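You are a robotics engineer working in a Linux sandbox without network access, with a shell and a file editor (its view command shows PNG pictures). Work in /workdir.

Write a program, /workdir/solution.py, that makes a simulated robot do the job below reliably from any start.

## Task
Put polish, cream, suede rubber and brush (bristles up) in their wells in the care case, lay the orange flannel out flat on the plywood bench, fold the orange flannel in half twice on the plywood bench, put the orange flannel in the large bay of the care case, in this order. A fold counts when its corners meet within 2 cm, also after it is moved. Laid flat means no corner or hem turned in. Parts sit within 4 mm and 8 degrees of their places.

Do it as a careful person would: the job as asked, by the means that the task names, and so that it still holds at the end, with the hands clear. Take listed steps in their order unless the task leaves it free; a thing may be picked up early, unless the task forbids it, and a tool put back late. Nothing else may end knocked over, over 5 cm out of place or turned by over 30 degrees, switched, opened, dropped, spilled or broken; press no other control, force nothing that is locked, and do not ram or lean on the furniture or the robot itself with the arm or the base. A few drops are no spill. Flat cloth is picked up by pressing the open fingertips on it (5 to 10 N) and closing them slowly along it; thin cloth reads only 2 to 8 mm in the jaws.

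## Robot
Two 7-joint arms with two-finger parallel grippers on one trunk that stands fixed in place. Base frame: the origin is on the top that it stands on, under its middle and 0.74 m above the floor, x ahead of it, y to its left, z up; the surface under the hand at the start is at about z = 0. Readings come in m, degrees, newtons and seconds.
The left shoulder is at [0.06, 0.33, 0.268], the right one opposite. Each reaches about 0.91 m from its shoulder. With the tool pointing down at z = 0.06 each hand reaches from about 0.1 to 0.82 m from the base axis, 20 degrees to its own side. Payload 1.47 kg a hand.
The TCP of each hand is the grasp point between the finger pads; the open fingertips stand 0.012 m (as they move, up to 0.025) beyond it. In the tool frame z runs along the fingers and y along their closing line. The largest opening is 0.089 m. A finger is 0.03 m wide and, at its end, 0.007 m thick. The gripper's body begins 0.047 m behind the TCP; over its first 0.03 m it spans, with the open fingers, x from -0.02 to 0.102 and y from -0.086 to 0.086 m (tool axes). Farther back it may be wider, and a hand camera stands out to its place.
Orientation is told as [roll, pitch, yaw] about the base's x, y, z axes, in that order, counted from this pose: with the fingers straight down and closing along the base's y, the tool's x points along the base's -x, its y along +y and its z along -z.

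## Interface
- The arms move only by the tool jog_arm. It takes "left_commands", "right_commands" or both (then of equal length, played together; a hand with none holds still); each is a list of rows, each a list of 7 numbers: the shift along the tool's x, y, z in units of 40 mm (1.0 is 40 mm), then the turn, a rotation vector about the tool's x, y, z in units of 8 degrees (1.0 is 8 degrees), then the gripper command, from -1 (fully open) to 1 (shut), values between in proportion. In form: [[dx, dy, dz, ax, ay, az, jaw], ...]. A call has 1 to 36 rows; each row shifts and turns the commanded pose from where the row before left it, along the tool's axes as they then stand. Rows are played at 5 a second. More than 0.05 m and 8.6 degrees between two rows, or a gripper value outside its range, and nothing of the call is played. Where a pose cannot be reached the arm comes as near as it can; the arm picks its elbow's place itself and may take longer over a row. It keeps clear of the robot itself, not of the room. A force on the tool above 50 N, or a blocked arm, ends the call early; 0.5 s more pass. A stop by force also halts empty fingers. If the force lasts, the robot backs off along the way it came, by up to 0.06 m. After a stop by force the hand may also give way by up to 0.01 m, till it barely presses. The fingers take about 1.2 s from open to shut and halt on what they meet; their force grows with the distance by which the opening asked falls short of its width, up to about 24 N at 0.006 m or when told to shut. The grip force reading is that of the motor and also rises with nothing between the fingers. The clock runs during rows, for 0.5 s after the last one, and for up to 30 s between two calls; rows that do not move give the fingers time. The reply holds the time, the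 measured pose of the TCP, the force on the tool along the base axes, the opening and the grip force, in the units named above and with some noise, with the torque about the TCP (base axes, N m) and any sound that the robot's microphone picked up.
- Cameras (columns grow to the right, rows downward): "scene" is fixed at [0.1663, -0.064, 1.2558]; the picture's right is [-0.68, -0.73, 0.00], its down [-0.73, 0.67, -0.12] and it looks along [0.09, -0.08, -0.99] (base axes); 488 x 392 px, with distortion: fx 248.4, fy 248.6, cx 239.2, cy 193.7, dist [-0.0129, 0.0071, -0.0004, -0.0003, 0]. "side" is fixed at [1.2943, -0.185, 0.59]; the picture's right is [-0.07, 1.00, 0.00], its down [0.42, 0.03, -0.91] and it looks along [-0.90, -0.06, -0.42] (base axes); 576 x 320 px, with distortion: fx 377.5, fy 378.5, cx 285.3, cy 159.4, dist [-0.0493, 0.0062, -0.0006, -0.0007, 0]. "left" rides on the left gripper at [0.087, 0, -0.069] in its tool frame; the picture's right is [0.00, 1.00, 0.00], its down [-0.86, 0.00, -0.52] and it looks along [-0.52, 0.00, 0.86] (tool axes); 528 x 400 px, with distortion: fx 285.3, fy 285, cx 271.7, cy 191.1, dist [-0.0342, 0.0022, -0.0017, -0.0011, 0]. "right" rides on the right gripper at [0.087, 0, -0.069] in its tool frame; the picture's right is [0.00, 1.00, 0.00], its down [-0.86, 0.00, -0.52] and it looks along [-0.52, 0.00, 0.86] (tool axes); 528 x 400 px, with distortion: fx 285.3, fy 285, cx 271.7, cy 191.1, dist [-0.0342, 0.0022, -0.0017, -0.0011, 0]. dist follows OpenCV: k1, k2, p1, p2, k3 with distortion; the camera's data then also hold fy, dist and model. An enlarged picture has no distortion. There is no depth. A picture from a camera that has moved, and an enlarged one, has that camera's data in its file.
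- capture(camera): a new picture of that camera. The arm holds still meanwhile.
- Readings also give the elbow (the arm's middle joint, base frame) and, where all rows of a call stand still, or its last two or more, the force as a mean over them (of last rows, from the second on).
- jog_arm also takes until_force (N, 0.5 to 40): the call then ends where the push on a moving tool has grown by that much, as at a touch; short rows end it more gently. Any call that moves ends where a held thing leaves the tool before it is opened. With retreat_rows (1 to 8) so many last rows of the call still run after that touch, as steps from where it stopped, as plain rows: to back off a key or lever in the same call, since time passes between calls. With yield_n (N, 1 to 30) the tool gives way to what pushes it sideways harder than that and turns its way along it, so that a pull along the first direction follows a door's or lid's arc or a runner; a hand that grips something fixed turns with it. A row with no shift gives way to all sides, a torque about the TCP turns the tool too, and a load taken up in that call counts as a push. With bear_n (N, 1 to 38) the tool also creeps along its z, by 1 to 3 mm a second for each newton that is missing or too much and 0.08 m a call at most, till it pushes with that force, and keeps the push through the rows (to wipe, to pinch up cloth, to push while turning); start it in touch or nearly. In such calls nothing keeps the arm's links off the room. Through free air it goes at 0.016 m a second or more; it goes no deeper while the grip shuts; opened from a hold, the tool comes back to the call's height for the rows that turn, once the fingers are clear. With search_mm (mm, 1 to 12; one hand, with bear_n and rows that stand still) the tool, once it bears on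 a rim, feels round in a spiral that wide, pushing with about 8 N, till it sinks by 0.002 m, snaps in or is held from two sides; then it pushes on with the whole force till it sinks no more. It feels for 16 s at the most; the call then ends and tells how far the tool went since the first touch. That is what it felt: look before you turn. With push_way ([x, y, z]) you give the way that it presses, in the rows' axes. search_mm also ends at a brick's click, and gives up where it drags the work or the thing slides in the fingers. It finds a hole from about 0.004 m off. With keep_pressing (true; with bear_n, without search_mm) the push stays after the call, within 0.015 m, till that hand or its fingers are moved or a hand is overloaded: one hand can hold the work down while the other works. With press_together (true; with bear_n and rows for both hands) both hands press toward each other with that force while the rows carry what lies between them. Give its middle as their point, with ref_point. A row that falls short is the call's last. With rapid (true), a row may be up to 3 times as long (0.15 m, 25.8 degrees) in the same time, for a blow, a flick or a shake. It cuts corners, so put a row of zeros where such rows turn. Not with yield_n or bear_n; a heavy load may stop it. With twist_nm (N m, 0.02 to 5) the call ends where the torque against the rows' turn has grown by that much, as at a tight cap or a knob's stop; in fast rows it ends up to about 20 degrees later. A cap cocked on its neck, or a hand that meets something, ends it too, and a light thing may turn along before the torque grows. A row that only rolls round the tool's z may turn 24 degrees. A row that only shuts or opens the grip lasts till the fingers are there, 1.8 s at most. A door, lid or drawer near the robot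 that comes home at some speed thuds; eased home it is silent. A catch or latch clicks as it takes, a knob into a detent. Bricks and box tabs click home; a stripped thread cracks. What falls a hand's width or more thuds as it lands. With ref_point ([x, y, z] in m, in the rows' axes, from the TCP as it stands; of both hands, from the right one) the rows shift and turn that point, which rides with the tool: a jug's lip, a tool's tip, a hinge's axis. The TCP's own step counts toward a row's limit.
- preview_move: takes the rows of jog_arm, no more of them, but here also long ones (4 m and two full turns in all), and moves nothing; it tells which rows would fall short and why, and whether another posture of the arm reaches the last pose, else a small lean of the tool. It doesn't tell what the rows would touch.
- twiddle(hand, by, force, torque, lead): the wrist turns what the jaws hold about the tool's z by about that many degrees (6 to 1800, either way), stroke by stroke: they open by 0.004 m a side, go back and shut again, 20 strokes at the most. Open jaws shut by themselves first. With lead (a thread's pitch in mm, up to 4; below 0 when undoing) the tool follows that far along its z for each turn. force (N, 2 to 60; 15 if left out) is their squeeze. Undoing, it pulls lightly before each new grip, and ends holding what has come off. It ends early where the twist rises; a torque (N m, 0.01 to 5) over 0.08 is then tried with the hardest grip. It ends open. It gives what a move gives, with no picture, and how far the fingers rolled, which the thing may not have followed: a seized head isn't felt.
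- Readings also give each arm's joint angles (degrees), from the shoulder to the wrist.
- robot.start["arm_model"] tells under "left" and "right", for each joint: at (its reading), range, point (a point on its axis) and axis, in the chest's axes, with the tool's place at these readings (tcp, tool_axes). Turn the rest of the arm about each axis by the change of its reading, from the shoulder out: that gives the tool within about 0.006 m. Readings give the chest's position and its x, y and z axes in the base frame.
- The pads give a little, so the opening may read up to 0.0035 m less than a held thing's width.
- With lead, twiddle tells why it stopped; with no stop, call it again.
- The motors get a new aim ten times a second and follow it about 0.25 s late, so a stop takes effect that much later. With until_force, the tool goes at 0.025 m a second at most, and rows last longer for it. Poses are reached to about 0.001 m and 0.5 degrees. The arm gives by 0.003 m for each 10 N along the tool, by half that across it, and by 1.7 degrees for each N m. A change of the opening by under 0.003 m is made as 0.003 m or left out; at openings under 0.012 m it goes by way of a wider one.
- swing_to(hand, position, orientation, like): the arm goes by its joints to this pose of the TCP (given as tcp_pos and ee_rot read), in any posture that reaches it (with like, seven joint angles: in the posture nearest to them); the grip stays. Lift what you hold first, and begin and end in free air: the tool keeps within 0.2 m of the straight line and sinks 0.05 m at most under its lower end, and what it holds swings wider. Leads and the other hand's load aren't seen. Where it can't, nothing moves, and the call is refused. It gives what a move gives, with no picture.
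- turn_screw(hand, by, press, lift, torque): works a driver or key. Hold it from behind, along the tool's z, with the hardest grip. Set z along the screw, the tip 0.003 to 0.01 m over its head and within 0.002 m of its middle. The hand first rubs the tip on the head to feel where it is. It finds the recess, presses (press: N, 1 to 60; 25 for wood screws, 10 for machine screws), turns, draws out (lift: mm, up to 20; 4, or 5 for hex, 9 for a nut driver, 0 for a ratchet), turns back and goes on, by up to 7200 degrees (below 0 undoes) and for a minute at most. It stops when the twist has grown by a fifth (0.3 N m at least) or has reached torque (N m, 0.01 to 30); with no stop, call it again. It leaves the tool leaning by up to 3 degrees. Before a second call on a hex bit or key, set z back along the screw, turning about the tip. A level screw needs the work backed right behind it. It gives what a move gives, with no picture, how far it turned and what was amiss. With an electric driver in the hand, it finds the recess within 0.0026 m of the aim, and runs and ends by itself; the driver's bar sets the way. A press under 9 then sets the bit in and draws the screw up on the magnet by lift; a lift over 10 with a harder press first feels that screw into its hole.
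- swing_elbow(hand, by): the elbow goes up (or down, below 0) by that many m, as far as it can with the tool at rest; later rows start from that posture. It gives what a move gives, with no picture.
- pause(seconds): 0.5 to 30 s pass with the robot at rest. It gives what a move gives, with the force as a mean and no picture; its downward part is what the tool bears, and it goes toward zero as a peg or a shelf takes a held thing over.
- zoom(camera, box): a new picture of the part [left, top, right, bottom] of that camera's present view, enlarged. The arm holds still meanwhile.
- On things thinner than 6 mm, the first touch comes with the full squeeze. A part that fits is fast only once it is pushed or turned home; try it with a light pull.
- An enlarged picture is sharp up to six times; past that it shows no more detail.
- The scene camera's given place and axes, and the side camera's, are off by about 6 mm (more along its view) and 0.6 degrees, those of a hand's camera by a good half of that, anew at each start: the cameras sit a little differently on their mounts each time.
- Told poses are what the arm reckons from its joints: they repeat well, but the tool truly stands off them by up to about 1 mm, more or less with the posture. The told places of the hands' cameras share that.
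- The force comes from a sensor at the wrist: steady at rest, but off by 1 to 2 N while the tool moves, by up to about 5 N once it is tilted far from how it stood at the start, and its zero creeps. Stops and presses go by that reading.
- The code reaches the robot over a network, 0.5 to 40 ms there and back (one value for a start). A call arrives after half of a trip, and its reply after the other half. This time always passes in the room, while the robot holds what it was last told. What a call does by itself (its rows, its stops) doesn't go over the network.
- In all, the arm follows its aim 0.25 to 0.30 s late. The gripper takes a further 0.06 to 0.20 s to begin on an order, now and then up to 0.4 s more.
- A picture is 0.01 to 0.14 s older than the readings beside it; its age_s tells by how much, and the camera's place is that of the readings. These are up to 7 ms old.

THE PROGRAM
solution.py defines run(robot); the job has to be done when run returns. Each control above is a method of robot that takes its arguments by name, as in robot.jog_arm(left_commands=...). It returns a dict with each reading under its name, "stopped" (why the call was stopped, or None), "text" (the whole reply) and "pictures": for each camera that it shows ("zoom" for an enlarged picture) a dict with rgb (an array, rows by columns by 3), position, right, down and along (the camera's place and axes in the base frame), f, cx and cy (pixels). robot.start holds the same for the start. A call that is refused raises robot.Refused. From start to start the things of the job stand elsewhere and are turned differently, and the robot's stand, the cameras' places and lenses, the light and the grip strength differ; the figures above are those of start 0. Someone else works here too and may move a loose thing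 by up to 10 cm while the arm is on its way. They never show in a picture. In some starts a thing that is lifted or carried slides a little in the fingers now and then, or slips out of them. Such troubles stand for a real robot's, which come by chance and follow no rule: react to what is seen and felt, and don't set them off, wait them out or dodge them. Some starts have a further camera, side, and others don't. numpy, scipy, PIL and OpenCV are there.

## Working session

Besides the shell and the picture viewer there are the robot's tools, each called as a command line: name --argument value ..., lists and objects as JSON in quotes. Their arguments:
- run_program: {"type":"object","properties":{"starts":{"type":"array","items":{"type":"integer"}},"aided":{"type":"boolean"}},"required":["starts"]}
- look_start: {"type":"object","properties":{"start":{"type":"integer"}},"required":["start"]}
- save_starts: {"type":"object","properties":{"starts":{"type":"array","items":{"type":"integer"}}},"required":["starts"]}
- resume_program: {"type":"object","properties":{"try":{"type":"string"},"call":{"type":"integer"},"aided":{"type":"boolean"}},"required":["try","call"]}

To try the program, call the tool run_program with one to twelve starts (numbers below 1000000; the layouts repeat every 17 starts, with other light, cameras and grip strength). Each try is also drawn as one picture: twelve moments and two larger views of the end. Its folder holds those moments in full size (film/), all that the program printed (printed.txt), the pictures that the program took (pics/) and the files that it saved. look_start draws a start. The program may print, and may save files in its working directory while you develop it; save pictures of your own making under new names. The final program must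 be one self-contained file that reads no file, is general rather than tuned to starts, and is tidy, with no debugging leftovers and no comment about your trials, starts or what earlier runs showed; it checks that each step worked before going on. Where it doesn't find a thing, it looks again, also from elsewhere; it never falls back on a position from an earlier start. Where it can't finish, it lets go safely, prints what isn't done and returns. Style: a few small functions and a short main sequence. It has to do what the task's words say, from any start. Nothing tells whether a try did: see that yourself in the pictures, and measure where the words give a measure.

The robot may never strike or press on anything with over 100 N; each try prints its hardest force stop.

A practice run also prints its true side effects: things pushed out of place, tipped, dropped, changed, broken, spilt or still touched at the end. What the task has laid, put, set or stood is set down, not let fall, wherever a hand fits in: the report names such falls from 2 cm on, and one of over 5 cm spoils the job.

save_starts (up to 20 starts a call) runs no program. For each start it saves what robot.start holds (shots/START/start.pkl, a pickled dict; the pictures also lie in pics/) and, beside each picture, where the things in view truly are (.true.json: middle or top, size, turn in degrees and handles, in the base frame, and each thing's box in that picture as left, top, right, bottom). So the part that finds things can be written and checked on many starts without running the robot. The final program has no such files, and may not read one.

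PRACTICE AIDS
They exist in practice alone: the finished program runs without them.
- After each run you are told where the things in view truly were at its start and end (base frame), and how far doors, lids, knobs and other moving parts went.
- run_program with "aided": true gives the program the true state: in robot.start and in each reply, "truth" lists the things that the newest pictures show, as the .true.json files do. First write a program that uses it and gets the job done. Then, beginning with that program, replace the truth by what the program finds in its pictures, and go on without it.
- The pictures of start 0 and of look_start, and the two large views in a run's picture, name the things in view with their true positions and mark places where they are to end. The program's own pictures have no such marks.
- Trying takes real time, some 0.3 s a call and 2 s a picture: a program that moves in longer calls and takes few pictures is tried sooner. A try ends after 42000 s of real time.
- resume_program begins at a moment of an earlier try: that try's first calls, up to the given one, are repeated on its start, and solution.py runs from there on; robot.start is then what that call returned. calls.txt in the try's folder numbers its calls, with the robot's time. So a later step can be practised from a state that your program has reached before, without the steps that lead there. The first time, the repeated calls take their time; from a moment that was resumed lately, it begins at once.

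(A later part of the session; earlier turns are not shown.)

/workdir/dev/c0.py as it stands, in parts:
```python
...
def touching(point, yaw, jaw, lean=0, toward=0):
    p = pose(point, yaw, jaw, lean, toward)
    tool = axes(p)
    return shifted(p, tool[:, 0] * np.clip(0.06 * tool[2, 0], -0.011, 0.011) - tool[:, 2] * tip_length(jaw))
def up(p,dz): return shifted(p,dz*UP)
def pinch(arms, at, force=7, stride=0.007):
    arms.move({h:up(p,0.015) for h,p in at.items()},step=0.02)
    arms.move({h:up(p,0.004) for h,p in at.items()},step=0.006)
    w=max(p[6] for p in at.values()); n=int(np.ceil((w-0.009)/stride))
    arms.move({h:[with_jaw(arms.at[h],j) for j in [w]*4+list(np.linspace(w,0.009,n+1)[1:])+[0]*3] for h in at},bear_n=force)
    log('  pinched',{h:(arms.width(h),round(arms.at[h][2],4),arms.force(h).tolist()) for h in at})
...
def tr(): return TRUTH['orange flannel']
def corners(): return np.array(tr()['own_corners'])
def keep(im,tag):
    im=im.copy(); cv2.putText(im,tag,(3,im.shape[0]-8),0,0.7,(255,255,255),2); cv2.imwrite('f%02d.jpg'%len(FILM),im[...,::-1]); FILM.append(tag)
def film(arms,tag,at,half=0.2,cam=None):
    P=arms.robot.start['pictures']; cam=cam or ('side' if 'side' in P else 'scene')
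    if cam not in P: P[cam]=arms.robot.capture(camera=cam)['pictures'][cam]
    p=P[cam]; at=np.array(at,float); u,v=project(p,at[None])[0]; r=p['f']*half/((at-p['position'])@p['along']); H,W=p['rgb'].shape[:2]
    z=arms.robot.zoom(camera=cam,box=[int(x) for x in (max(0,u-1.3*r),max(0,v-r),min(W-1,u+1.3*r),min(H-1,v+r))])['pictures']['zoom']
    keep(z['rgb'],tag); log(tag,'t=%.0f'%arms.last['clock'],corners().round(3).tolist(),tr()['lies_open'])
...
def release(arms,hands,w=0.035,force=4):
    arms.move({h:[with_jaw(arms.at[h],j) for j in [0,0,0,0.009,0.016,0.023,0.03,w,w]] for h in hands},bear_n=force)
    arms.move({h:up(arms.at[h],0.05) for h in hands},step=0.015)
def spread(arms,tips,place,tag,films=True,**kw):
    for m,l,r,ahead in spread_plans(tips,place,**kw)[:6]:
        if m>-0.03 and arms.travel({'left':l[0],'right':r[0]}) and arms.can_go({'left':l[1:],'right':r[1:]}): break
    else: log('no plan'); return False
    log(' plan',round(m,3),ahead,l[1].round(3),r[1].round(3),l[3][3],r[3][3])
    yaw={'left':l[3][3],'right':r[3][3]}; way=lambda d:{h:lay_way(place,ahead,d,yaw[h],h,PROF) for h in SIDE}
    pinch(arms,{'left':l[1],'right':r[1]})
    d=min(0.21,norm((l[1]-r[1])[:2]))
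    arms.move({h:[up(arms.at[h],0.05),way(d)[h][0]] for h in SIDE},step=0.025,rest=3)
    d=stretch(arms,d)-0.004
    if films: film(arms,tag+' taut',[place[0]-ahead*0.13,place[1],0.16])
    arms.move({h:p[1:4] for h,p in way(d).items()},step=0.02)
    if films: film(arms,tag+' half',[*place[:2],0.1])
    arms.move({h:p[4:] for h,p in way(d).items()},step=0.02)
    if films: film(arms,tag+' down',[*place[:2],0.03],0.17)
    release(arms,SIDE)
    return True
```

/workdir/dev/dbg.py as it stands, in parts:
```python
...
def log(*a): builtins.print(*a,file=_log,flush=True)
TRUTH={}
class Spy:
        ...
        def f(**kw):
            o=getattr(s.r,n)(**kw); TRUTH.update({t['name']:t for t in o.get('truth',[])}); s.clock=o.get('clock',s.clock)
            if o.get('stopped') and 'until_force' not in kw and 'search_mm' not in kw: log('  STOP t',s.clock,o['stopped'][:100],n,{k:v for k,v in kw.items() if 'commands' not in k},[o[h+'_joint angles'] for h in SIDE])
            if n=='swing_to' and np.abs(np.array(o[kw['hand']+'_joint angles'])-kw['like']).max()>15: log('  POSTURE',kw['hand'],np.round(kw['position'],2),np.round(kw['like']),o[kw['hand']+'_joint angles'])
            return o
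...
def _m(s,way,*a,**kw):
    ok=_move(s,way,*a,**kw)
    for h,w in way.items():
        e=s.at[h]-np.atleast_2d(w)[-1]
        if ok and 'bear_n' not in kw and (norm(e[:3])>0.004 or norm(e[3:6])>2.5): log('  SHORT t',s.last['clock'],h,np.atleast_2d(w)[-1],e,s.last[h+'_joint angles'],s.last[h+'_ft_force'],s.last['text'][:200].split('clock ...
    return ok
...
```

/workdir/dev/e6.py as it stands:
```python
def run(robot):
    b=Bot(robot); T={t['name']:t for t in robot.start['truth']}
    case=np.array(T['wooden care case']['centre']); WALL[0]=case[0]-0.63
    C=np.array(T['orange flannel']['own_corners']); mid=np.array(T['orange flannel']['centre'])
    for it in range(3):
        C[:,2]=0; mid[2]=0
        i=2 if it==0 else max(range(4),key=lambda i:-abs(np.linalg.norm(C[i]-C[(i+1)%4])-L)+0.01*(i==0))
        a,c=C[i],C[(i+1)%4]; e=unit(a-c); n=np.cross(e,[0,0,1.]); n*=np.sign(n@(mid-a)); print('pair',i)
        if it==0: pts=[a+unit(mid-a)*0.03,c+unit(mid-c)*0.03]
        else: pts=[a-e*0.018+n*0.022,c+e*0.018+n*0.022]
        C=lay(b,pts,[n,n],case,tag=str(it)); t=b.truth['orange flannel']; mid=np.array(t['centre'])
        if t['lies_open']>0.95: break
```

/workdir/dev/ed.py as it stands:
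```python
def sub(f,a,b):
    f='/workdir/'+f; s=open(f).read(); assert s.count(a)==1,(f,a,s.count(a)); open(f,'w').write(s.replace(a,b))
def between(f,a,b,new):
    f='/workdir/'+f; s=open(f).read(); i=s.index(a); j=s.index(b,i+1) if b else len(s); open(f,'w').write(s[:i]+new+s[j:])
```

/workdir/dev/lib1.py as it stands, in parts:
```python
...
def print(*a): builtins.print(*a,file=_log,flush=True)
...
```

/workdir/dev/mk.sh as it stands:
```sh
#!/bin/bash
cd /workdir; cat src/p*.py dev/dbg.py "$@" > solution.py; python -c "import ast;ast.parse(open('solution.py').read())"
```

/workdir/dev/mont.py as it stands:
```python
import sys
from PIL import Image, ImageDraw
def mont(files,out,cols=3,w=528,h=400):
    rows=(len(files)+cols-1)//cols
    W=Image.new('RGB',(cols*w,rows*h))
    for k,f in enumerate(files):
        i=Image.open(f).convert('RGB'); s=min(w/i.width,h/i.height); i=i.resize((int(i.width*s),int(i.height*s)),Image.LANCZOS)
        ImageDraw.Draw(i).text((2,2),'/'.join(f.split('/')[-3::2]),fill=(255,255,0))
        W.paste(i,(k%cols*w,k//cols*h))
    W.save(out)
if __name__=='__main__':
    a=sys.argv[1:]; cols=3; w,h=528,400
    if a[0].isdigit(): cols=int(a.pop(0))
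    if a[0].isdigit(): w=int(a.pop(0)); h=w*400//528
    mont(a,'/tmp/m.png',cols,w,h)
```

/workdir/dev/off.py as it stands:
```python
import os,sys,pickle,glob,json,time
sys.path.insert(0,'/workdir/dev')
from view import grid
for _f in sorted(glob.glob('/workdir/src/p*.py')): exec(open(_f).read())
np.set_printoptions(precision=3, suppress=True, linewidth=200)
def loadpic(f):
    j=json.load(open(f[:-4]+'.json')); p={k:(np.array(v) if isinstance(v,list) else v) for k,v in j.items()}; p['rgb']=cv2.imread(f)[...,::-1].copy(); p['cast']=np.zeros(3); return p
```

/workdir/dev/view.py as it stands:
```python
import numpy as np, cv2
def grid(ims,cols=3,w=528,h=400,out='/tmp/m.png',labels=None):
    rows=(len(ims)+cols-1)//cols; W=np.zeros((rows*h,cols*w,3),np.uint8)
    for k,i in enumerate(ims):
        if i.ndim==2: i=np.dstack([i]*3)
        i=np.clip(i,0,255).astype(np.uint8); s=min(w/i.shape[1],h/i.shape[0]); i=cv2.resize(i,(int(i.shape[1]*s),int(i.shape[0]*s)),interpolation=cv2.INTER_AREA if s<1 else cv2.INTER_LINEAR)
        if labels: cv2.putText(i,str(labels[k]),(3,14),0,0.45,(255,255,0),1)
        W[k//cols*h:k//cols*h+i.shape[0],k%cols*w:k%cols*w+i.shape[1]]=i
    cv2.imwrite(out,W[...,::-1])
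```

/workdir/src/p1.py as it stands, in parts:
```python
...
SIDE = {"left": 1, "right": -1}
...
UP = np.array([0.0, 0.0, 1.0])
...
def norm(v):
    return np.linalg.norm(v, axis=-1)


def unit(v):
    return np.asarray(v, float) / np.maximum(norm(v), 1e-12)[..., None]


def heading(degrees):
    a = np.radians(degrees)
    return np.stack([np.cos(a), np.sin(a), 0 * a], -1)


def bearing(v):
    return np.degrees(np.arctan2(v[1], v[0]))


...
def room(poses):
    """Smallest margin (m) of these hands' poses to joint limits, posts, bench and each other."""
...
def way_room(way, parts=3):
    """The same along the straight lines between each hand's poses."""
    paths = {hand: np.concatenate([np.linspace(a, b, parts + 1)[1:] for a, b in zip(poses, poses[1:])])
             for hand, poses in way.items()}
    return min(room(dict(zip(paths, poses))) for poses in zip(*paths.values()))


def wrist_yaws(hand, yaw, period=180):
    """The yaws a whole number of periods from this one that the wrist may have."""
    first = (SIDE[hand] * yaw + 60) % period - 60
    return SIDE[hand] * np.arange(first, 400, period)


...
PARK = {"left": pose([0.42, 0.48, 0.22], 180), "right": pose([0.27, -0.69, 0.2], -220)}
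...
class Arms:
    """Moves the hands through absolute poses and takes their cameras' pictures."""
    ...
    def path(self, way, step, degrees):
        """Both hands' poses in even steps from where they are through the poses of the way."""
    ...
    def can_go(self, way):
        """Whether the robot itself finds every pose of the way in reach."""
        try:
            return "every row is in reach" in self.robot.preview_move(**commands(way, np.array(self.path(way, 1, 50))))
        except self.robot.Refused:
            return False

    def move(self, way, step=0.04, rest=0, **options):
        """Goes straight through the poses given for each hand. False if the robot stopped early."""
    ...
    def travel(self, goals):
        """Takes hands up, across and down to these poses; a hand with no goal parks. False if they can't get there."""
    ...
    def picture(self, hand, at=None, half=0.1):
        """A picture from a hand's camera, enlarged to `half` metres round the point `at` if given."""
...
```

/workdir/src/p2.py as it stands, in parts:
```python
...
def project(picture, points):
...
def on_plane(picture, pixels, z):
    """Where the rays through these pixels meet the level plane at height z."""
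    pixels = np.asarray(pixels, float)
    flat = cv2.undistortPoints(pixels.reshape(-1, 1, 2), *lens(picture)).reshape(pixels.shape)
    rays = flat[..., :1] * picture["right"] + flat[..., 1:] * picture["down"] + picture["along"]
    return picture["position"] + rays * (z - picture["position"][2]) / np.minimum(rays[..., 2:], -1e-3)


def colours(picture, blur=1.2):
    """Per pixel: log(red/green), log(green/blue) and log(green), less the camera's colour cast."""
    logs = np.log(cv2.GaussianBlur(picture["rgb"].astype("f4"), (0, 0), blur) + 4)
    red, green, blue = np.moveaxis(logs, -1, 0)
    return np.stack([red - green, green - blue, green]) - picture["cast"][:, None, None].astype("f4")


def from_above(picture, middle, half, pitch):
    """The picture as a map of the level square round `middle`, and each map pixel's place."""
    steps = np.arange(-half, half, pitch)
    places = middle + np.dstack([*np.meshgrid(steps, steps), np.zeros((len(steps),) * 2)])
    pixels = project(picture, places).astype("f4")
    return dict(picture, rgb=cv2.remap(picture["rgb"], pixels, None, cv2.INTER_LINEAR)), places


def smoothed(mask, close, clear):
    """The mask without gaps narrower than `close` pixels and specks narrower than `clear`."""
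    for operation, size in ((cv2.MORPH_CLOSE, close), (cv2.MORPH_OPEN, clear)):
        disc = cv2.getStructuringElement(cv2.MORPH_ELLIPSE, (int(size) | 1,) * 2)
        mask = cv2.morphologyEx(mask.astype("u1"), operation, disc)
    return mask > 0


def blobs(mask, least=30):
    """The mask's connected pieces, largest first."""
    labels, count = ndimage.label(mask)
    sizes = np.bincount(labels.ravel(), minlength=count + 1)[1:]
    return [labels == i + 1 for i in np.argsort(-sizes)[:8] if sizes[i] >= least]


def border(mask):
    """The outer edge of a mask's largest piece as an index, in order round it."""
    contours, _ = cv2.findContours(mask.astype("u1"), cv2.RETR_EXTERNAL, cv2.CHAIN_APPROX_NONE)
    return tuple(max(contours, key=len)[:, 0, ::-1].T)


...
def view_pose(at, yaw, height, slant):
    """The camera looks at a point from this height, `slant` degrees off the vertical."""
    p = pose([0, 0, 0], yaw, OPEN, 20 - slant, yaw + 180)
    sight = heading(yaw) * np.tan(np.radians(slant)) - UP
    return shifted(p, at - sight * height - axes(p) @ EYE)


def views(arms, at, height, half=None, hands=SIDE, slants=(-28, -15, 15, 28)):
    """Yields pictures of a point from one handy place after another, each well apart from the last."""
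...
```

```bash
cd /workdir; cat > dev/c2.py <<'EOF'
PITCH=0.0008
def cloth_map(picture,middle,half=0.25):
    plan,places=from_above(picture,np.r_[middle[:2],0.002],half,PITCH)
    rg,gb,light=colours(plan,1.0); orange=rg+gb; seen=plan['rgb'].any(-1)
    core=blobs(smoothed(orange>0.95,3,9),1500)
    if not core: return None
    near=ndimage.distance_transform_edt(~core[0])*PITCH
    low,high=np.median(orange[(near>0.01)&(near<0.04)&seen]),np.median(orange[core[0]])
    mask=smoothed((orange>low+0.3*(high-low))&(near<0.03),3,3)
    mask=ndimage.binary_fill_holes(max(blobs(mask),key=lambda b:(b&core[0]).sum()))
    return mask,places,plan
def outline_of(mask,places):
    pts=places[border(mask)]; pts=ndimage.gaussian_filter1d(pts,1.0,axis=0,mode='wrap')
    if np.cross(pts,np.roll(pts,-1,0))[:,2].sum()<0: pts=pts[::-1]
    pts=np.r_[pts,pts[:1]]; s=np.r_[0,np.cumsum(norm(np.diff(pts,axis=0)))]; t=np.arange(0,s[-1],0.001)
    return np.stack([np.interp(t,s,c) for c in pts.T],1)
def line_fit(p):
    m=p.mean(0); d=np.linalg.svd(p-m,full_matrices=False)[2][0]; d=d*np.sign(d@(p[-1]-p[0]))
    return m,d,np.abs(np.cross(p-m,d)[:,2]).max()
def tips_of(o):
    n=len(o); a,b=unit(o-np.roll(o,14,0)),unit(np.roll(o,-14,0)-o)
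    bend=np.degrees(np.arctan2(np.cross(a,b)[:,2],(a*b).sum(1))); out=[]
    for i in np.flatnonzero((bend==ndimage.maximum_filter1d(bend,29,mode='wrap'))&(bend>45)):
        sides=[o[(i+s*np.arange(330))%n] for s in (1,-1)]
        fits=[line_fit(p[4:30]) for p in sides]; (m1,d1,e1),(m2,d2,e2)=fits
        t=np.linalg.lstsq(np.c_[d1,-d2],m2-m1,rcond=None)[0]; x=m1+t[0]*d1
        straight=[]
        for p in sides:
            k=10
            while k<325 and np.abs(np.cross(p[3:k]-p[3],unit(p[k]-p[3]))[:,2]).max()<0.002+0.00002*k: k+=5
            straight.append(k/1000)
        out.append(dict(at=o[i],x=x,into=bearing(d1+d2),angle=np.degrees(np.arccos(d1@d2)),blunt=norm(o-x).min(),bent=max(e1,e2),straight=straight))
    return out
def top(arms,tag,at,half=0.25,show=True):
    at=np.r_[at[:2],0]
    pic=next(views(arms,at,0.38,half,('left',),slants=(0,-8,8)))
    mask,pl,plan=cloth_map(pic,at,half); im=plan['rgb'].copy(); C=corners(); o=outline_of(mask,pl); T=tips_of(o)
    px=lambda q:tuple(((q-pl[0,0])[:2]/PITCH).round().astype(int).tolist())
    Cs=on_plane(pic,project(pic,C),0.002)
    for i,k in enumerate(Cs): cv2.circle(im,px(k),4,(0,255,255),1); cv2.putText(im,str(i),px(k+0.005),0,0.6,(0,255,255),2)
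    for t in T:
        t['true']=int(np.argmin(norm(Cs-t['at']))) if norm(Cs-t['at']).min()<0.009 else None
        cv2.line(im,px(t['at']),px(t['at']-0.012*heading(t['into'])),(255,255,255),1); cv2.putText(im,'%.0f'%t['angle'],px(t['at']-0.02*heading(t['into'])),0,0.5,(255,255,255),1)
    if show: keep(im,tag+' %.2f'%tr()['lies_open'])
    pickle.dump((pic,tr(),at),open('top_%s.pkl'%tag,'wb'))
    log(tag,'t=%.0f'%arms.last['clock'],'z',C[:,2].round(3).tolist(),tr()['lies_open'],'area %.2f'%(mask.sum()*PITCH**2/0.28**2),'sides',norm(C-np.roll(C,1,0)).round(3),'diag',norm(C[:2]-C[2:]).round(3),[(t['true'],round(t['angle'])) for t in T])
    return C,T,o
KPROF=[(-0.33,0.42),(-0.37,0.385),(-0.30,0.34),(-0.2,0.24),(-0.09,0.09),(-0.04,0.03),(0,0.003)]
def kite(arms,tip,end,way,tag,w=0.04,d=0.03,across=False,films=True,hands=SIDE):
    P,into=tip; c=P*[1,1,0]+d*heading(into); plans=[]
    for h in hands:
        for y in wrist_yaws(h,into+90*(not across)):
            for ye in wrist_yaws(h,y+way+180-into,360):
                for lean in (0,12,-12,24,-24):
                    p=touching(c,y,w,lean,y); path=[]
                    for s,z in KPROF:
                        q=end+s*heading(way)+z*UP; sh=np.array([0.06,0.33*SIDE[h],0]); r=norm((q-sh)[:2])
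                        path.append(touching(q,ye,0,np.clip((r-0.45)*150,-30,30)*min(1,z/0.2),bearing(q-sh)))
                    wy=[up(p,0.1),p,up(p,0.05),*path]
                    plans.append((min(0.02,way_room({h:wy},2))-abs(lean)*0.0006-0.00002*abs(ye-y),h,wy))
    for m,h,wy in sorted(plans,key=lambda p:-p[0])[:6]:
        if arms.travel({h:wy[0]}) and arms.can_go({h:wy[1:]}): break
    else: log('no plan'); return False
    log(' kite',round(m,3),h,wy[1].round(3),wy[-1][3])
    pinch(arms,{h:wy[1]})
    arms.move({h:[up(arms.at[h],0.05),wy[3]]},step=0.025,rest=3)
    if films: film(arms,tag+' hang',wy[3][:3]-[0,0,0.22],0.24)
    arms.move({h:wy[4:]},step=0.02)
    release(arms,[h]); return True
EOF
cat > dev/c1.py <<'EOF'
def run(robot):
    arms=Arms(robot); case=np.array(TRUTH['wooden care case']['centre']); place=np.array([case[0]-0.02,case[1]+0.36,0])
    C,T,o=top(arms,'start',place)
    for k in range(6):
        good=[t for t in T if t['true'] is not None]
        if not good: good=T
        pairs=[(a,b) for a,b in itertools.combinations(good,2) if 0.235<norm(a['at']-b['at'])<0.29 and max(abs(a['angle']-90),abs(b['angle']-90))<35]
        pairs.sort(key=lambda p:abs(p[0]['angle']-90)+abs(p[1]['angle']-90))
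        if not any(spread(arms,[(t['at'],t['into']) for t in p],place,str(k),films=k<3) for p in pairs):
            t=min(good,key=lambda t:abs(t['angle']-90))
            if not kite(arms,(t['at'],t['into']),np.array([0.37,case[1]+0.565,0]),90,str(k),films=k<2): break
        C,T,o=top(arms,'laid%d'%k,place)
EOF
sed -i 's/if m>-0.03 and/if m>-0.012 and/' dev/c0.py; dev/mk.sh dev/c0.py dev/c2.py dev/c1.py
```

```text
(no output)
```

run_program --starts '[0,10]' --aided true

```text
start 0: the program ran to its end; ended at 224 s after 105 calls; force stops 0; side effects: none; picture: runs/023_start0/film.png
truly, at the start (base frame, m): red polish tin middle [0.272, -0.315, 0.025], turned 90.0 degrees; blue cream jar middle [0.285, 0.074, 0.02], turned -176.0 degrees; shoe brush middle [0.247, -0.17, 0.028], turned 169.0 degrees; grey suede rubber middle [0.292, -0.058, 0.024], turned -130.0 degrees; orange flannel middle [0.347, 0.228, 0.019], its own corners [[0.432, 0.246, 0.001], [0.34, 0.307, 0.001], [0.243, 0.209, 0.011], [0.421, 0.149, 0.005]], 28% lying open; plywood bench top [0.202, -0.21, 0.0], turned 90.0 degrees; large bay of the care case top [0.442, -0.233, 0.017], turned 90.0 degrees; wooden care case middle [0.442, -0.16, 0.027], turned 90.0 degrees; care kit board middle [0.387, -0.16, 0.006], turned 90.0 degrees
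truly, at the end (base frame, m): red polish tin middle [0.272, -0.315, 0.025], turned 90.0 degrees; blue cream jar middle [0.279, 0.074, 0.02], turned -176.0 degrees; shoe brush middle [0.247, -0.17, 0.028], turned 169.0 degrees; grey suede rubber middle [0.292, -0.058, 0.024], turned -130.0 degrees; orange flannel middle [0.356, 0.336, 0.013], its own corners [[0.303, 0.275, 0.001], [0.311, 0.266, 0.001], [0.46, 0.264, 0.001], [0.403, 0.363, 0.043]], 36% lying open; plywood bench top [0.202, -0.21, 0.0], turned 90.0 degrees; large bay of the care case top [0.442, -0.233, 0.017], turned 90.0 degrees; wooden care case middle [0.442, -0.16, 0.027], turned 90.0 degrees; care kit board middle [0.387, -0.16, 0.006], turned 90.0 degrees
truly, parts that move: far heel margin turns from 0 (shut) to 80 (open) degrees: 74.5 at the start, 74.5 to 74.5 on the way, 74.5 at the end; near waist margin turns from 0 (shut) to 80 (open) degrees: 75.9 at the start, 75.9 to 75.9 on the way, 75.9 at the end; far waist margin turns from 0 (shut) to 80 (open) degrees: 74.1 at the start, 74.1 to 74.1 on the way, 74.1 at the end; near ball margin turns from 0 (shut) to 80 (open) degrees: 77.9 at the start, 77.9 to 77.9 on the way, 77.9 at the end; far ball margin turns from 0 (shut) to 80 (open) degrees: 76.6 at the start, 76.6 to 76.6 on the way, 76.6 at the end

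start 10: the program ran to its end; ended at 247 s after 107 calls; force stops 0; side effects: none; picture: runs/023_start10/film.png
truly, at the start (base frame, m): red polish tin middle [0.222, -0.315, 0.025], turned 90.0 degrees; blue cream jar middle [0.209, 0.079, 0.02], turned -178.0 degrees; shoe brush middle [0.222, -0.195, 0.028], turned 90.0 degrees; grey suede rubber middle [0.153, -0.123, 0.02], turned -165.0 degrees; orange flannel middle [0.304, 0.206, 0.018], its own corners [[0.373, 0.253, 0.001], [0.268, 0.269, 0.002], [0.21, 0.138, 0.001], [0.411, 0.174, 0.004]], 32% lying open; large bay of the care case top [0.392, -0.233, 0.017], turned 90.0 degrees; wooden care case middle [0.392, -0.16, 0.027], turned 90.0 degrees; care kit board middle [0.337, -0.16, 0.006], turned 90.0 degrees
truly, at the end (base frame, m): red polish tin middle [0.222, -0.315, 0.025], turned 90.0 degrees; blue cream jar middle [0.209, 0.079, 0.02], turned -178.0 degrees; shoe brush middle [0.222, -0.195, 0.028], turned 90.0 degrees; grey suede rubber middle [0.153, -0.123, 0.02], turned -165.0 degrees; orange flannel middle [0.368, 0.294, 0.011], its own corners [[0.364, 0.309, 0.016], [0.407, 0.348, 0.003], [0.413, 0.216, 0.002], [0.355, 0.14, 0.001]], 35% lying open; plywood bench top [0.152, -0.21, 0.0], turned 90.0 degrees; large bay of the care case top [0.392, -0.233, 0.017], turned 90.0 degrees; wooden care case middle [0.392, -0.16, 0.027], turned 90.0 degrees; care kit board middle [0.337, -0.16, 0.006], turned 90.0 degrees
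```

```bash
cd /workdir; cat runs/023_start0/log.txt runs/023_start10/log.txt | sed 's/np.float64//g' | cut -c1-190; python dev/mont.py 5 320 runs/023_start0/f*.jpg runs/023_start10/f*.jpg
```

```text
start t=5 z [0.001, 0.001, 0.011, 0.005] 0.28 area 0.25 sides [0.098 0.11  0.138 0.188] diag [0.193 0.178] [(None, 65), (3, 94), (0, 72), (None, 109), (None, 64)]
 kite 0.018 left [ 0.394  0.158  0.024 64.45   0.    -0.     0.04 ] 180.0
  pinched {'left': (0.0024, (0.0262), [-0.4, -0.9, 6.8])}
0 hang t=21 [[0.326, 0.101, 0.179], [0.362, 0.077, 0.06], [0.37, 0.023, 0.193], [0.358, 0.082, 0.408]] 0.15
laid0 t=38 z [0.001, 0.002, 0.001, 0.003] 0.51 area 0.57 sides [0.173 0.157 0.147 0.269] diag [0.189 0.315] [(1, 105), (2, 87), (None, 103), (None, 120), (None, 145), (None, 96)]
 kite 0.017 left [ 0.452  0.219  0.024 49.937  0.    -0.     0.04 ] 180.00000000000003
  pinched {'left': (0.002, (0.0264), [0.4, -0.1, 7.0])}
  STOP t 56.4 stopped in row 20 (left hand): the held thing left the tool; the commanded pose is now the measured  jog_arm {} [[15.5, -7.0, 21.0, 90.8, 2.1, 102.7, 29.7], [-58.3, -8.2, -1.4,
1 hang t=56 [[0.392, 0.137, 0.001], [0.497, 0.081, 0.002], [0.39, 0.079, 0.066], [0.411, 0.154, 0.001]] 0.18
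laid1 t=74 z [0.001, 0.002, 0.067, 0.001] 0.18 area 0.15 sides [0.025 0.119 0.123 0.101] diag [0.087 0.113] [(None, 118), (1, 98), (None, 161), (None, 112)]
 kite 0.018 left [ 0.463  0.083  0.024 89.233  0.    -0.     0.04 ] 180.0
  pinched {'left': (0.0065, (0.0298), [-1.2, -0.3, 6.7])}
  SHORT t 97.0 left [  0.3666   0.073    0.4452 180.       4.6308   5.6296   0.    ] [-0.0019  0.0011 -0.0043  0.383  -0.0806 -0.1932  0.    ] [30.7, -5.0, 8.6, 85.8, 0.7, 106.2, 39.8] [0.1,
laid2 t=114 z [0.016, 0.001, 0.001, 0.001] 0.39 area 0.45 sides [0.015 0.202 0.084 0.198] diag [0.197 0.202] [(None, 146)]
 kite 0.018 left [  0.364   0.394   0.024 167.089   0.      0.      0.04 ] 180.0
  pinched {'left': (0.0041, (0.0282), [1.3, 0.0, 6.2])}
laid3 t=150 z [0.001, 0.001, 0.006, 0.003] 0.44 area 0.50 sides [0.094 0.209 0.027 0.185] diag [0.211 0.171] [(None, 110), (None, 124), (None, 130), (0, 89)]
 kite -0.026 left [  0.29    0.182   0.024 326.739  -0.     -0.      0.04 ] 180.0
  pinched {'left': (0.0024, (0.0261), [1.6, 0.7, 5.9])}
laid4 t=184 z [0.001, 0.001, 0.002, 0.047] 0.32 area 0.36 sides [0.25  0.186 0.164 0.09 ] diag [0.321 0.101] [(2, 144), (None, 95), (1, 133), (None, 131), (None, 113), (None, 99), (None, 144
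 kite 0.018 left [  0.372   0.242   0.024 101.857   0.      0.      0.04 ] 180.0
  pinched {'left': (0.0083, (0.0285), [-1.0, -0.3, 7.1])}
  SHORT t 214.8 left [  0.3698   0.405    0.0278 180.      -0.0693   0.2866   0.    ] [ 0.0016  0.0016  0.0053 -0.2    -0.0307 -0.2863  0.    ] [-6.4, -3.0, -7.7, 159.4, -0.9, 23.6, -13.4] [
laid5 t=224 z [0.001, 0.001, 0.001, 0.043] 0.36 area 0.32 sides [0.14  0.012 0.149 0.122] diag [0.157 0.14 ] [(None, 94), (None, 120), (None, 122), (None, 77), (None, 36)]
start t=5 z [0.001, 0.002, 0.001, 0.004] 0.32 area 0.36 sides [0.088 0.106 0.143 0.204] diag [0.199 0.172] [(None, 110), (3, 98), (None, 30), (0, 11), (None, 92), (None, 112), (None, 119)]
 kite 0.018 left [  0.382   0.169   0.024 102.838   0.      0.      0.04 ] 180.0
  pinched {'left': (0.0028, (0.0265), [-2.3, -0.1, 8.9])}
  SHORT t 22.6 left [  0.3666   0.073    0.4452 180.       4.6308   5.6296   0.    ] [ 0.0003 -0.0006 -0.0043 -0.0423  0.057   0.2736  0.    ] [21.4, -4.2, 17.3, 84.7, 1.3, 106.8, 38.8] [0.3
0 hang t=23 [[0.288, 0.112, 0.199], [0.374, 0.107, 0.072], [0.442, 0.09, 0.184], [0.354, 0.087, 0.413]] 0.14
laid0 t=40 z [0.002, 0.001, 0.001, 0.002] 0.41 area 0.30 sides [0.267 0.134 0.109 0.265] diag [0.209 0.306] [(2, 109), (None, 127), (None, 27), (None, 100), (None, 103), (None, 59), (1, 101)
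 kite 0.014 left [ 0.362  0.167  0.024 -7.676 -0.    -0.     0.04 ] 180.0
  pinched {'left': (0.0028, (0.0279), [0.1, 1.0, 7.9])}
  SHORT t 67.9 left [  0.3666   0.073    0.4452 180.       4.6308   5.6296   0.    ] [ 0.0003 -0.0005 -0.0042 -0.1382  0.0672  0.1656  0.    ] [12.7, -4.5, 25.3, 84.8, 1.9, 106.8, 38.1] [0.6
1 hang t=68 [[0.321, 0.08, 0.081], [0.385, 0.098, 0.27], [0.281, 0.06, 0.4], [0.366, 0.083, 0.13]] 0.09
laid1 t=85 z [0.001, 0.001, 0.015, 0.001] 0.41 area 0.42 sides [0.06  0.218 0.092 0.243] diag [0.283 0.168] [(0, 90), (None, 108), (None, 110), (None, 93)]
 kite 0.015 left [ 0.32   0.153  0.024 10.851  0.    -0.     0.04 ] 180.0
  pinched {'left': (0.002, (0.027), [-1.3, 0.3, 6.9])}
laid2 t=129 z [0.001, 0.001, 0.025, 0.003] 0.42 area 0.43 sides [0.129 0.208 0.112 0.244] diag [0.313 0.136] [(None, 93), (None, 154), (None, 133), (None, 170), (None, 107), (None, 109), (3,
 kite 0.016 left [  0.345   0.298   0.024 252.126  -0.      0.      0.04 ] 180.0
  pinched {'left': (0.0076, (0.0288), [0.4, 0.9, 6.9])}
laid3 t=168 z [0.016, 0.001, 0.005, 0.001] 0.35 area 0.33 sides [0.091 0.254 0.015 0.216] diag [0.246 0.228] [(1, 105), (None, 91), (None, 125), (None, 74)]
 kite 0.017 left [ 0.352  0.164  0.024 14.093  0.    -0.     0.04 ] 180.0
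  pinched {'left': (0.0041, (0.0265), [-0.8, 0.7, 7.5])}
laid4 t=206 z [0.001, 0.005, 0.005, 0.002] 0.32 area 0.28 sides [0.072 0.117 0.033 0.171] diag [0.149 0.148] [(None, 131), (None, 48), (None, 120), (None, 148)]
 kite 0.012 left [  0.31    0.35    0.026 200.345  -4.172  11.251   0.04 ] 180.0
  pinched {'left': (0.0071, (0.0301), [-0.8, 1.2, 7.7])}
  SHORT t 237.1 left [  0.3698   0.405    0.0278 180.      -0.0693   0.2866   0.    ] [ 0.0018 -0.0008  0.0042  0.1008 -0.2312  0.0129  0.    ] [-8.2, -2.6, -5.4, 159.2, 0.0, 23.7, -13.5] [0
laid5 t=248 z [0.016, 0.003, 0.002, 0.001] 0.35 area 0.35 sides [0.17  0.059 0.132 0.096] diag [0.106 0.214] [(3, 92), (2, 98), (None, 120), (None, 129), (None, 123)]
```

View /tmp/m.png

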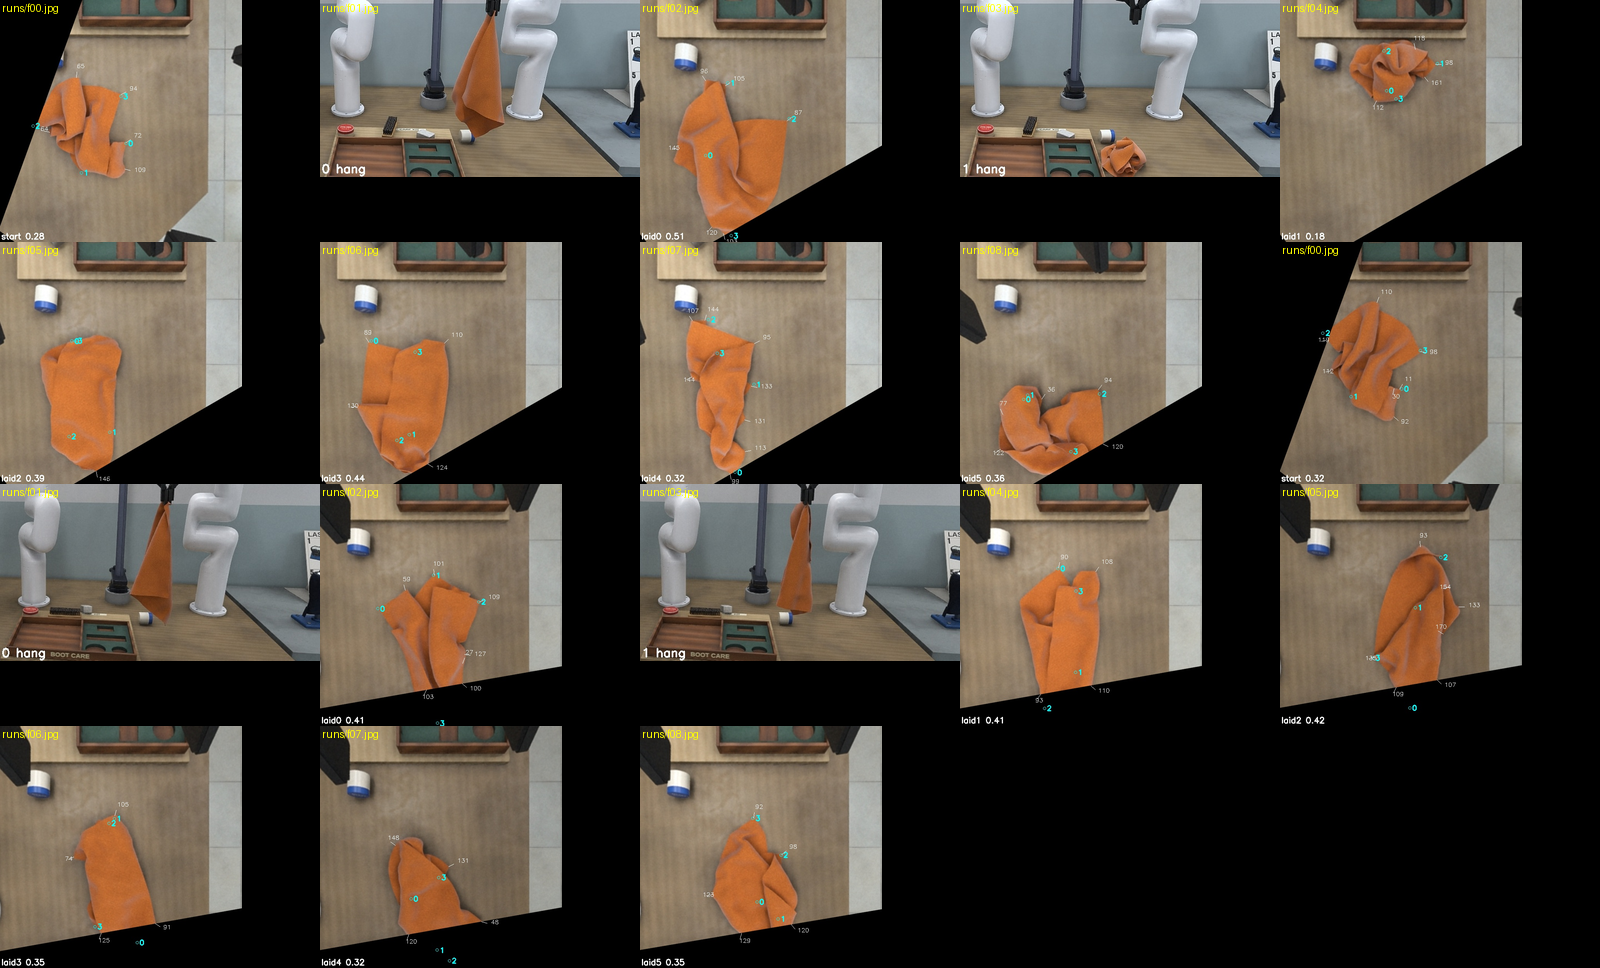

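```bash
cd /workdir; python - <<'EOF'
exec(open('dev/ed.py').read())
sub('dev/c2.py',"    pic=next(views(arms,at,0.38,half,('left',),slants=(0,-8,8)))\n",
"""    opts=sorted([view_pose(at,y,0.46,s) for y in (90,180,270) for s in (0,)],key=lambda p:abs(p[3]-arms.at['left'][3]))
    assert any(room({**PARK,'left':p})>0 and arms.travel({'left':p}) for p in opts)
    pic=arms.picture('left',at,half)
""")
sub('dev/c1.py',"case[1]+0.565","case[1]+0.545")
sub('dev/c1.py',"case[1]+0.36,0])","case[1]+0.355,0]); view=np.array([0.37,case[1]+0.385,0])")
sub('dev/c1.py',"top(arms,'start',place)","top(arms,'start',view,show=False)")
sub('dev/c1.py',"top(arms,'laid%d'%k,place)","top(arms,'laid%d'%k,view)")
sub('dev/c1.py',"films=k<2","films=False")
sub('dev/c1.py',"range(6)","range(4)")
sub('dev/c2.py',"KPROF=[(-0.33,0.42),(-0.37,0.385),(-0.30,0.34),","KPROF=[(-0.30,0.39),(-0.36,0.375),(-0.30,0.335),")
sub('dev/dbg.py',"norm(e[:3])>0.004","norm(e[:3])>0.007")
sub('dev/mont.py',"","") if 0 else None
EOF
cat dev/mont.py; cat > dev/cs.sh <<'EOF'
#!/bin/bash
# cs.sh RUN cols width : logs and montage of a cloth run
cd /workdir; for d in runs/$1_start*; do echo "== ${d##*_}"; sed 's/np.float64//g; s/np.int64//g' $d/log.txt | grep -v -E "${4:-^zzz}" | cut -c1-200; done
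python - <<PY
import sys,glob,cv2; sys.path.insert(0,'dev')
from view import grid
F=sorted(glob.glob('runs/$1_start*/f[0-9]*.jpg')); grid([cv2.imread(f)[...,::-1] for f in F],$2,$3,$3,labels=[f.split('_')[1][5:] for f in F])
PY
EOF
chmod +x dev/cs.sh; dev/mk.sh dev/c0.py dev/c2.py dev/c1.py
```

```text
import sys
from PIL import Image, ImageDraw
def mont(files,out,cols=3,w=528,h=400):
    rows=(len(files)+cols-1)//cols
    W=Image.new('RGB',(cols*w,rows*h))
    for k,f in enumerate(files):
        i=Image.open(f).convert('RGB'); s=min(w/i.width,h/i.height); i=i.resize((int(i.width*s),int(i.height*s)),Image.LANCZOS)
        ImageDraw.Draw(i).text((2,2),'/'.join(f.split('/')[-3::2]),fill=(255,255,0))
        W.paste(i,(k%cols*w,k//cols*h))
    W.save(out)
if __name__=='__main__':
    a=sys.argv[1:]; cols=3; w,h=528,400
    if a[0].isdigit(): cols=int(a.pop(0))
    if a[0].isdigit(): w=int(a.pop(0)); h=w*400//528
    mont(a,'/tmp/m.png',cols,w,h)
```

run_program --starts '[0,10]' --aided true

```text
start 0: the program ran to its end; ended at 156 s after 72 calls; force stops 0; side effects: none; picture: runs/024_start0/film.png
truly, at the start (base frame, m): red polish tin middle [0.272, -0.315, 0.025], turned 90.0 degrees; blue cream jar middle [0.285, 0.074, 0.02], turned -176.0 degrees; shoe brush middle [0.247, -0.17, 0.028], turned 169.0 degrees; grey suede rubber middle [0.292, -0.058, 0.024], turned -130.0 degrees; orange flannel middle [0.347, 0.228, 0.019], its own corners [[0.432, 0.246, 0.001], [0.34, 0.307, 0.001], [0.243, 0.209, 0.011], [0.421, 0.149, 0.005]], 28% lying open; plywood bench top [0.202, -0.21, 0.0], turned 90.0 degrees; large bay of the care case top [0.442, -0.233, 0.017], turned 90.0 degrees; wooden care case middle [0.442, -0.16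, 0.027], turned 90.0 degrees; care kit board middle [0.387, -0.16, 0.006], turned 90.0 degrees
truly, at the end (base frame, m): red polish tin middle [0.272, -0.315, 0.025], turned 90.0 degrees; blue cream jar middle [0.285, 0.074, 0.02], turned -176.0 degrees; shoe brush middle [0.247, -0.17, 0.028], turned 169.0 degrees; grey suede rubber middle [0.292, -0.058, 0.024], turned -130.0 degrees; orange flannel middle [0.368, 0.309, 0.015], its own corners [[0.418, 0.214, 0.002], [0.368, 0.402, 0.001], [0.288, 0.342, 0.002], [0.325, 0.235, 0.002]], 25% lying open; plywood bench top [0.202, -0.21, 0.0], turned 90.0 degrees; large bay of the care case top [0.442, -0.233, 0.017], turned 90.0 degrees
truly, parts that move: far heel margin turns from 0 (shut) to 80 (open) degrees: 74.5 at the start, 74.5 to 74.5 on the way, 74.5 at the end; near waist margin turns from 0 (shut) to 80 (open) degrees: 75.9 at the start, 75.9 to 75.9 on the way, 75.9 at the end; far waist margin turns from 0 (shut) to 80 (open) degrees: 74.1 at the start, 74.1 to 74.1 on the way, 74.1 at the end; near ball margin turns from 0 (shut) to 80 (open) degrees: 77.9 at the start, 77.9 to 77.9 on the way, 77.9 at the end; far ball margin turns from 0 (shut) to 80 (open) degrees: 76.6 at the start, 76.6 to 76.6 on the way, 76.6 at the end

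start 10: the program ran to its end; ended at 153 s after 70 calls; force stops 0; side effects: none; picture: runs/024_start10/film.png
truly, at the start (base frame, m): red polish tin middle [0.222, -0.315, 0.025], turned 90.0 degrees; blue cream jar middle [0.209, 0.079, 0.02], turned -178.0 degrees; shoe brush middle [0.222, -0.195, 0.028], turned 90.0 degrees; grey suede rubber middle [0.153, -0.123, 0.02], turned -165.0 degrees; orange flannel middle [0.304, 0.206, 0.018], its own corners [[0.373, 0.253, 0.001], [0.268, 0.269, 0.002], [0.21, 0.138, 0.001], [0.411, 0.174, 0.004]], 32% lying open; large bay of the care case top [0.392, -0.233, 0.017], turned 90.0 degrees; wooden care case middle [0.392, -0.16, 0.027], turned 90.0 degrees; care kit board middle [0.337, -0.16, 0.006], turned 90.0 degrees
truly, at the end (base frame, m): red polish tin middle [0.222, -0.315, 0.025], turned 90.0 degrees; blue cream jar middle [0.209, 0.079, 0.02], turned -178.0 degrees; shoe brush middle [0.222, -0.195, 0.028], turned 90.0 degrees; grey suede rubber middle [0.153, -0.123, 0.02], turned -165.0 degrees; orange flannel middle [0.354, 0.232, 0.011], its own corners [[0.359, 0.135, 0.001], [0.335, 0.155, 0.001], [0.349, 0.373, 0.001], [0.248, 0.184, 0.002]], 34% lying open; plywood bench top [0.152, -0.21, 0.0], turned 90.0 degrees; large bay of the care case top [0.392, -0.233, 0.017], turned 90.0 degrees
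```

```bash
cd /workdir; dev/cs.sh 024 4 400 "^ kite"
```

```text
== start0
start t=6 z [0.001, 0.001, 0.011, 0.005] 0.28 area 0.17 sides [0.098 0.11  0.138 0.188] diag [0.193 0.178] [(None, 166), (0, 80), (None, 101), (1, 115), (None, 70)]
  pinched {'left': (0.002, (0.0308), [-1.0, 1.5, 6.8])}
laid0 t=40 z [0.006, 0.003, 0.002, 0.001] 0.37 area 0.41 sides [0.119 0.168 0.173 0.145] diag [0.204 0.221] [(None, 102), (2, 160), (None, 156), (None, 124), (None, 65), (0, 85), (1, 96)]
  pinched {'left': (0.002, (0.0297), [-0.6, 0.3, 6.8])}
laid1 t=74 z [0.001, 0.001, 0.031, 0.005] 0.49 area 0.56 sides [0.215 0.156 0.242 0.184] diag [0.392 0.06 ] [(None, 132), (None, 132), (0, 95), (None, 126), (2, 103)]
  pinched {'left': (0.0024, (0.0261), [-0.3, -0.8, 6.9])}
laid2 t=113 z [0.001, 0.02, 0.001, 0.001] 0.34 area 0.31 sides [0.187 0.271 0.138 0.178] diag [0.355 0.154] [(None, 137), (None, 78), (1, 82), (None, 119), (None, 138)]
  pinched {'left': (0.0083, (0.0283), [0.4, 1.0, 7.2])}
laid3 t=156 z [0.002, 0.001, 0.002, 0.002] 0.25 area 0.15 sides [0.095 0.195 0.1   0.113] diag [0.182 0.172] [(None, 101), (None, 158), (None, 129), (None, 114), (2, 165), (None, 115), (None, 67)]
== start10
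start t=6 z [0.001, 0.002, 0.001, 0.004] 0.32 area 0.36 sides [0.088 0.106 0.143 0.204] diag [0.199 0.172] [(None, 109), (3, 99), (0, 95), (None, 87), (None, 109), (2, 89)]
  pinched {'left': (0.002, (0.0286), [0.4, 0.5, 4.4])}
laid0 t=42 z [0.002, 0.001, 0.001, 0.003] 0.4 area 0.44 sides [0.191 0.129 0.216 0.264] diag [0.292 0.082] [(None, 123), (0, 162), (2, 75), (3, 101), (None, 93)]
no plan
  pinched {'left': (0.0052, (0.0293), [-0.1, 0.7, 7.5])}
laid1 t=84 z [0.001, 0.001, 0.001, 0.001] 0.27 area 0.30 sides [0.165 0.114 0.186 0.228] diag [0.1   0.052] [(2, 83), (3, 109), (None, 151), (None, 115)]
  pinched {'left': (0.0, (0.0267), [0.5, 2.6, 7.9])}
laid2 t=119 z [0.001, 0.001, 0.025, 0.001] 0.3 area 0.32 sides [0.173 0.114 0.192 0.241] diag [0.109 0.059] [(None, 107), (None, 112), (2, 97)]
  pinched {'left': (0.0043, (0.0275), [-0.1, 0.7, 7.4])}
laid3 t=153 z [0.001, 0.001, 0.001, 0.002] 0.34 area 0.38 sides [0.121 0.031 0.218 0.214] diag [0.238 0.092] [(None, 97), (None, 92), (3, 92), (None, 107)]
```

View /tmp/m.png

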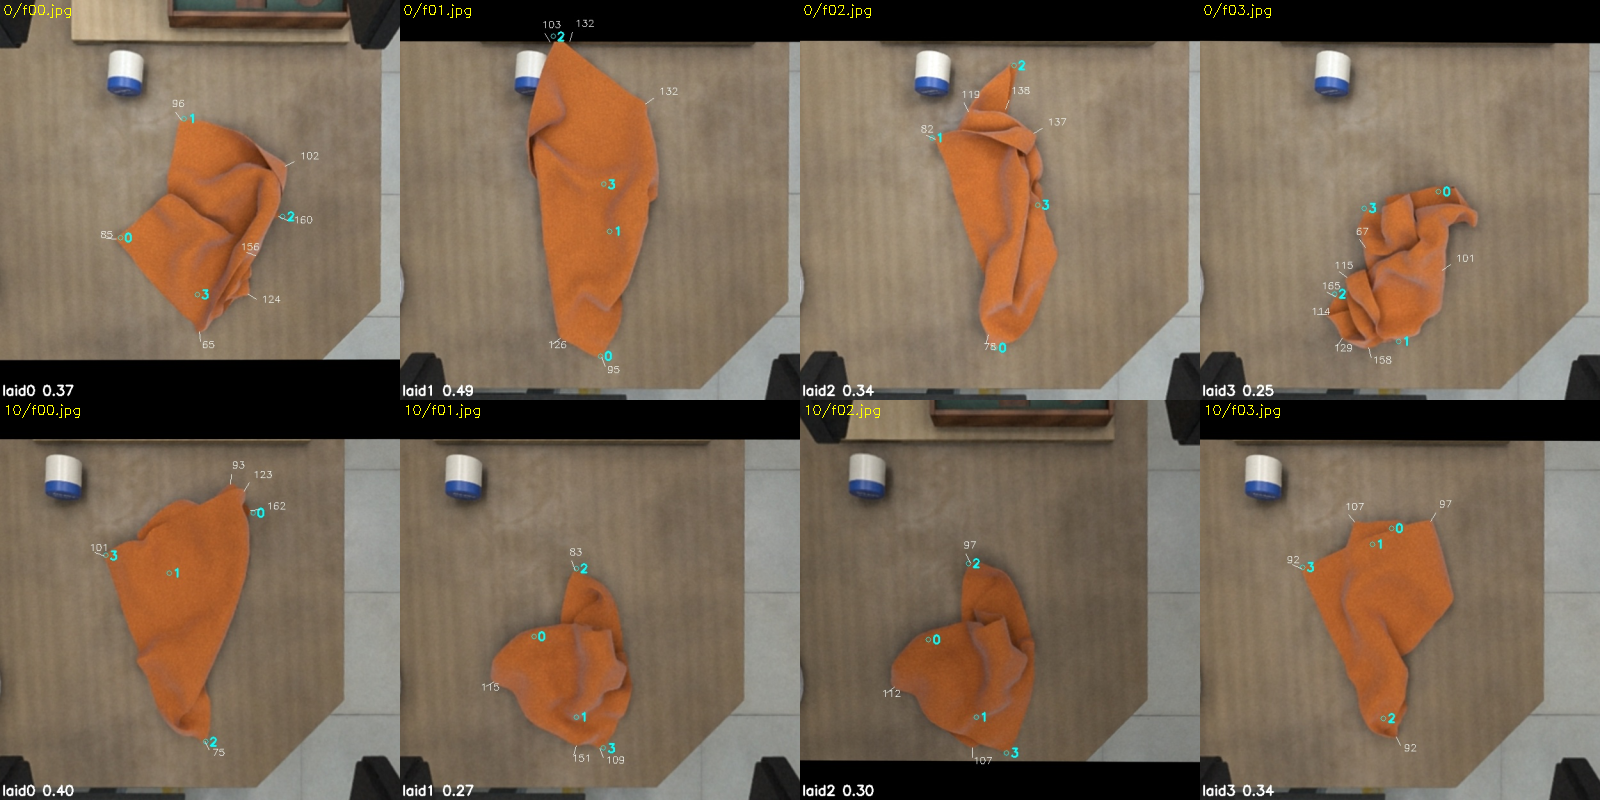

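```bash
cd /workdir; cat > /tmp/a.py <<'EOF'
exec(open('/workdir/dev/off.py').read()); exec(open('/workdir/dev/c0.py').read()); exec(open('/workdir/dev/c2.py').read())
ims=[]
for f in ['024_start0/top_start','024_start0/top_laid3','024_start10/top_laid2','023_start10/top_start']:
    pic,t,at=pickle.load(open(f'runs/{f}.pkl','rb')); c=np.array(t['centre'])
    plan,pl=from_above(pic,c*[1,1,0],0.2,0.001); rg,gb,l=colours(plan,1.0)
    ims+=[plan['rgb'],np.clip(rg*300+30,0,255),np.clip(gb*300+30,0,255)]
    print(np.median(rg[:30]),np.median(gb[:30]),np.percentile(rg[170:230,170:230],[2,10,50]),np.percentile(gb[170:230,170:230],[2,10,50]))
grid(ims,6,266,266)
EOF
python /tmp/a.py
```

```text
0.11553621 0.16452932 [0.408 0.446 0.543] [0.226 0.29  0.566]
0.10341263 0.15828395 [0.376 0.436 0.522] [0.203 0.273 0.482]
0.12690544 0.17712665 [0.407 0.482 0.616] [0.207 0.296 0.729]
0.12744737 0.19871163 [0.389 0.44  0.562] [0.199 0.261 0.552]
```

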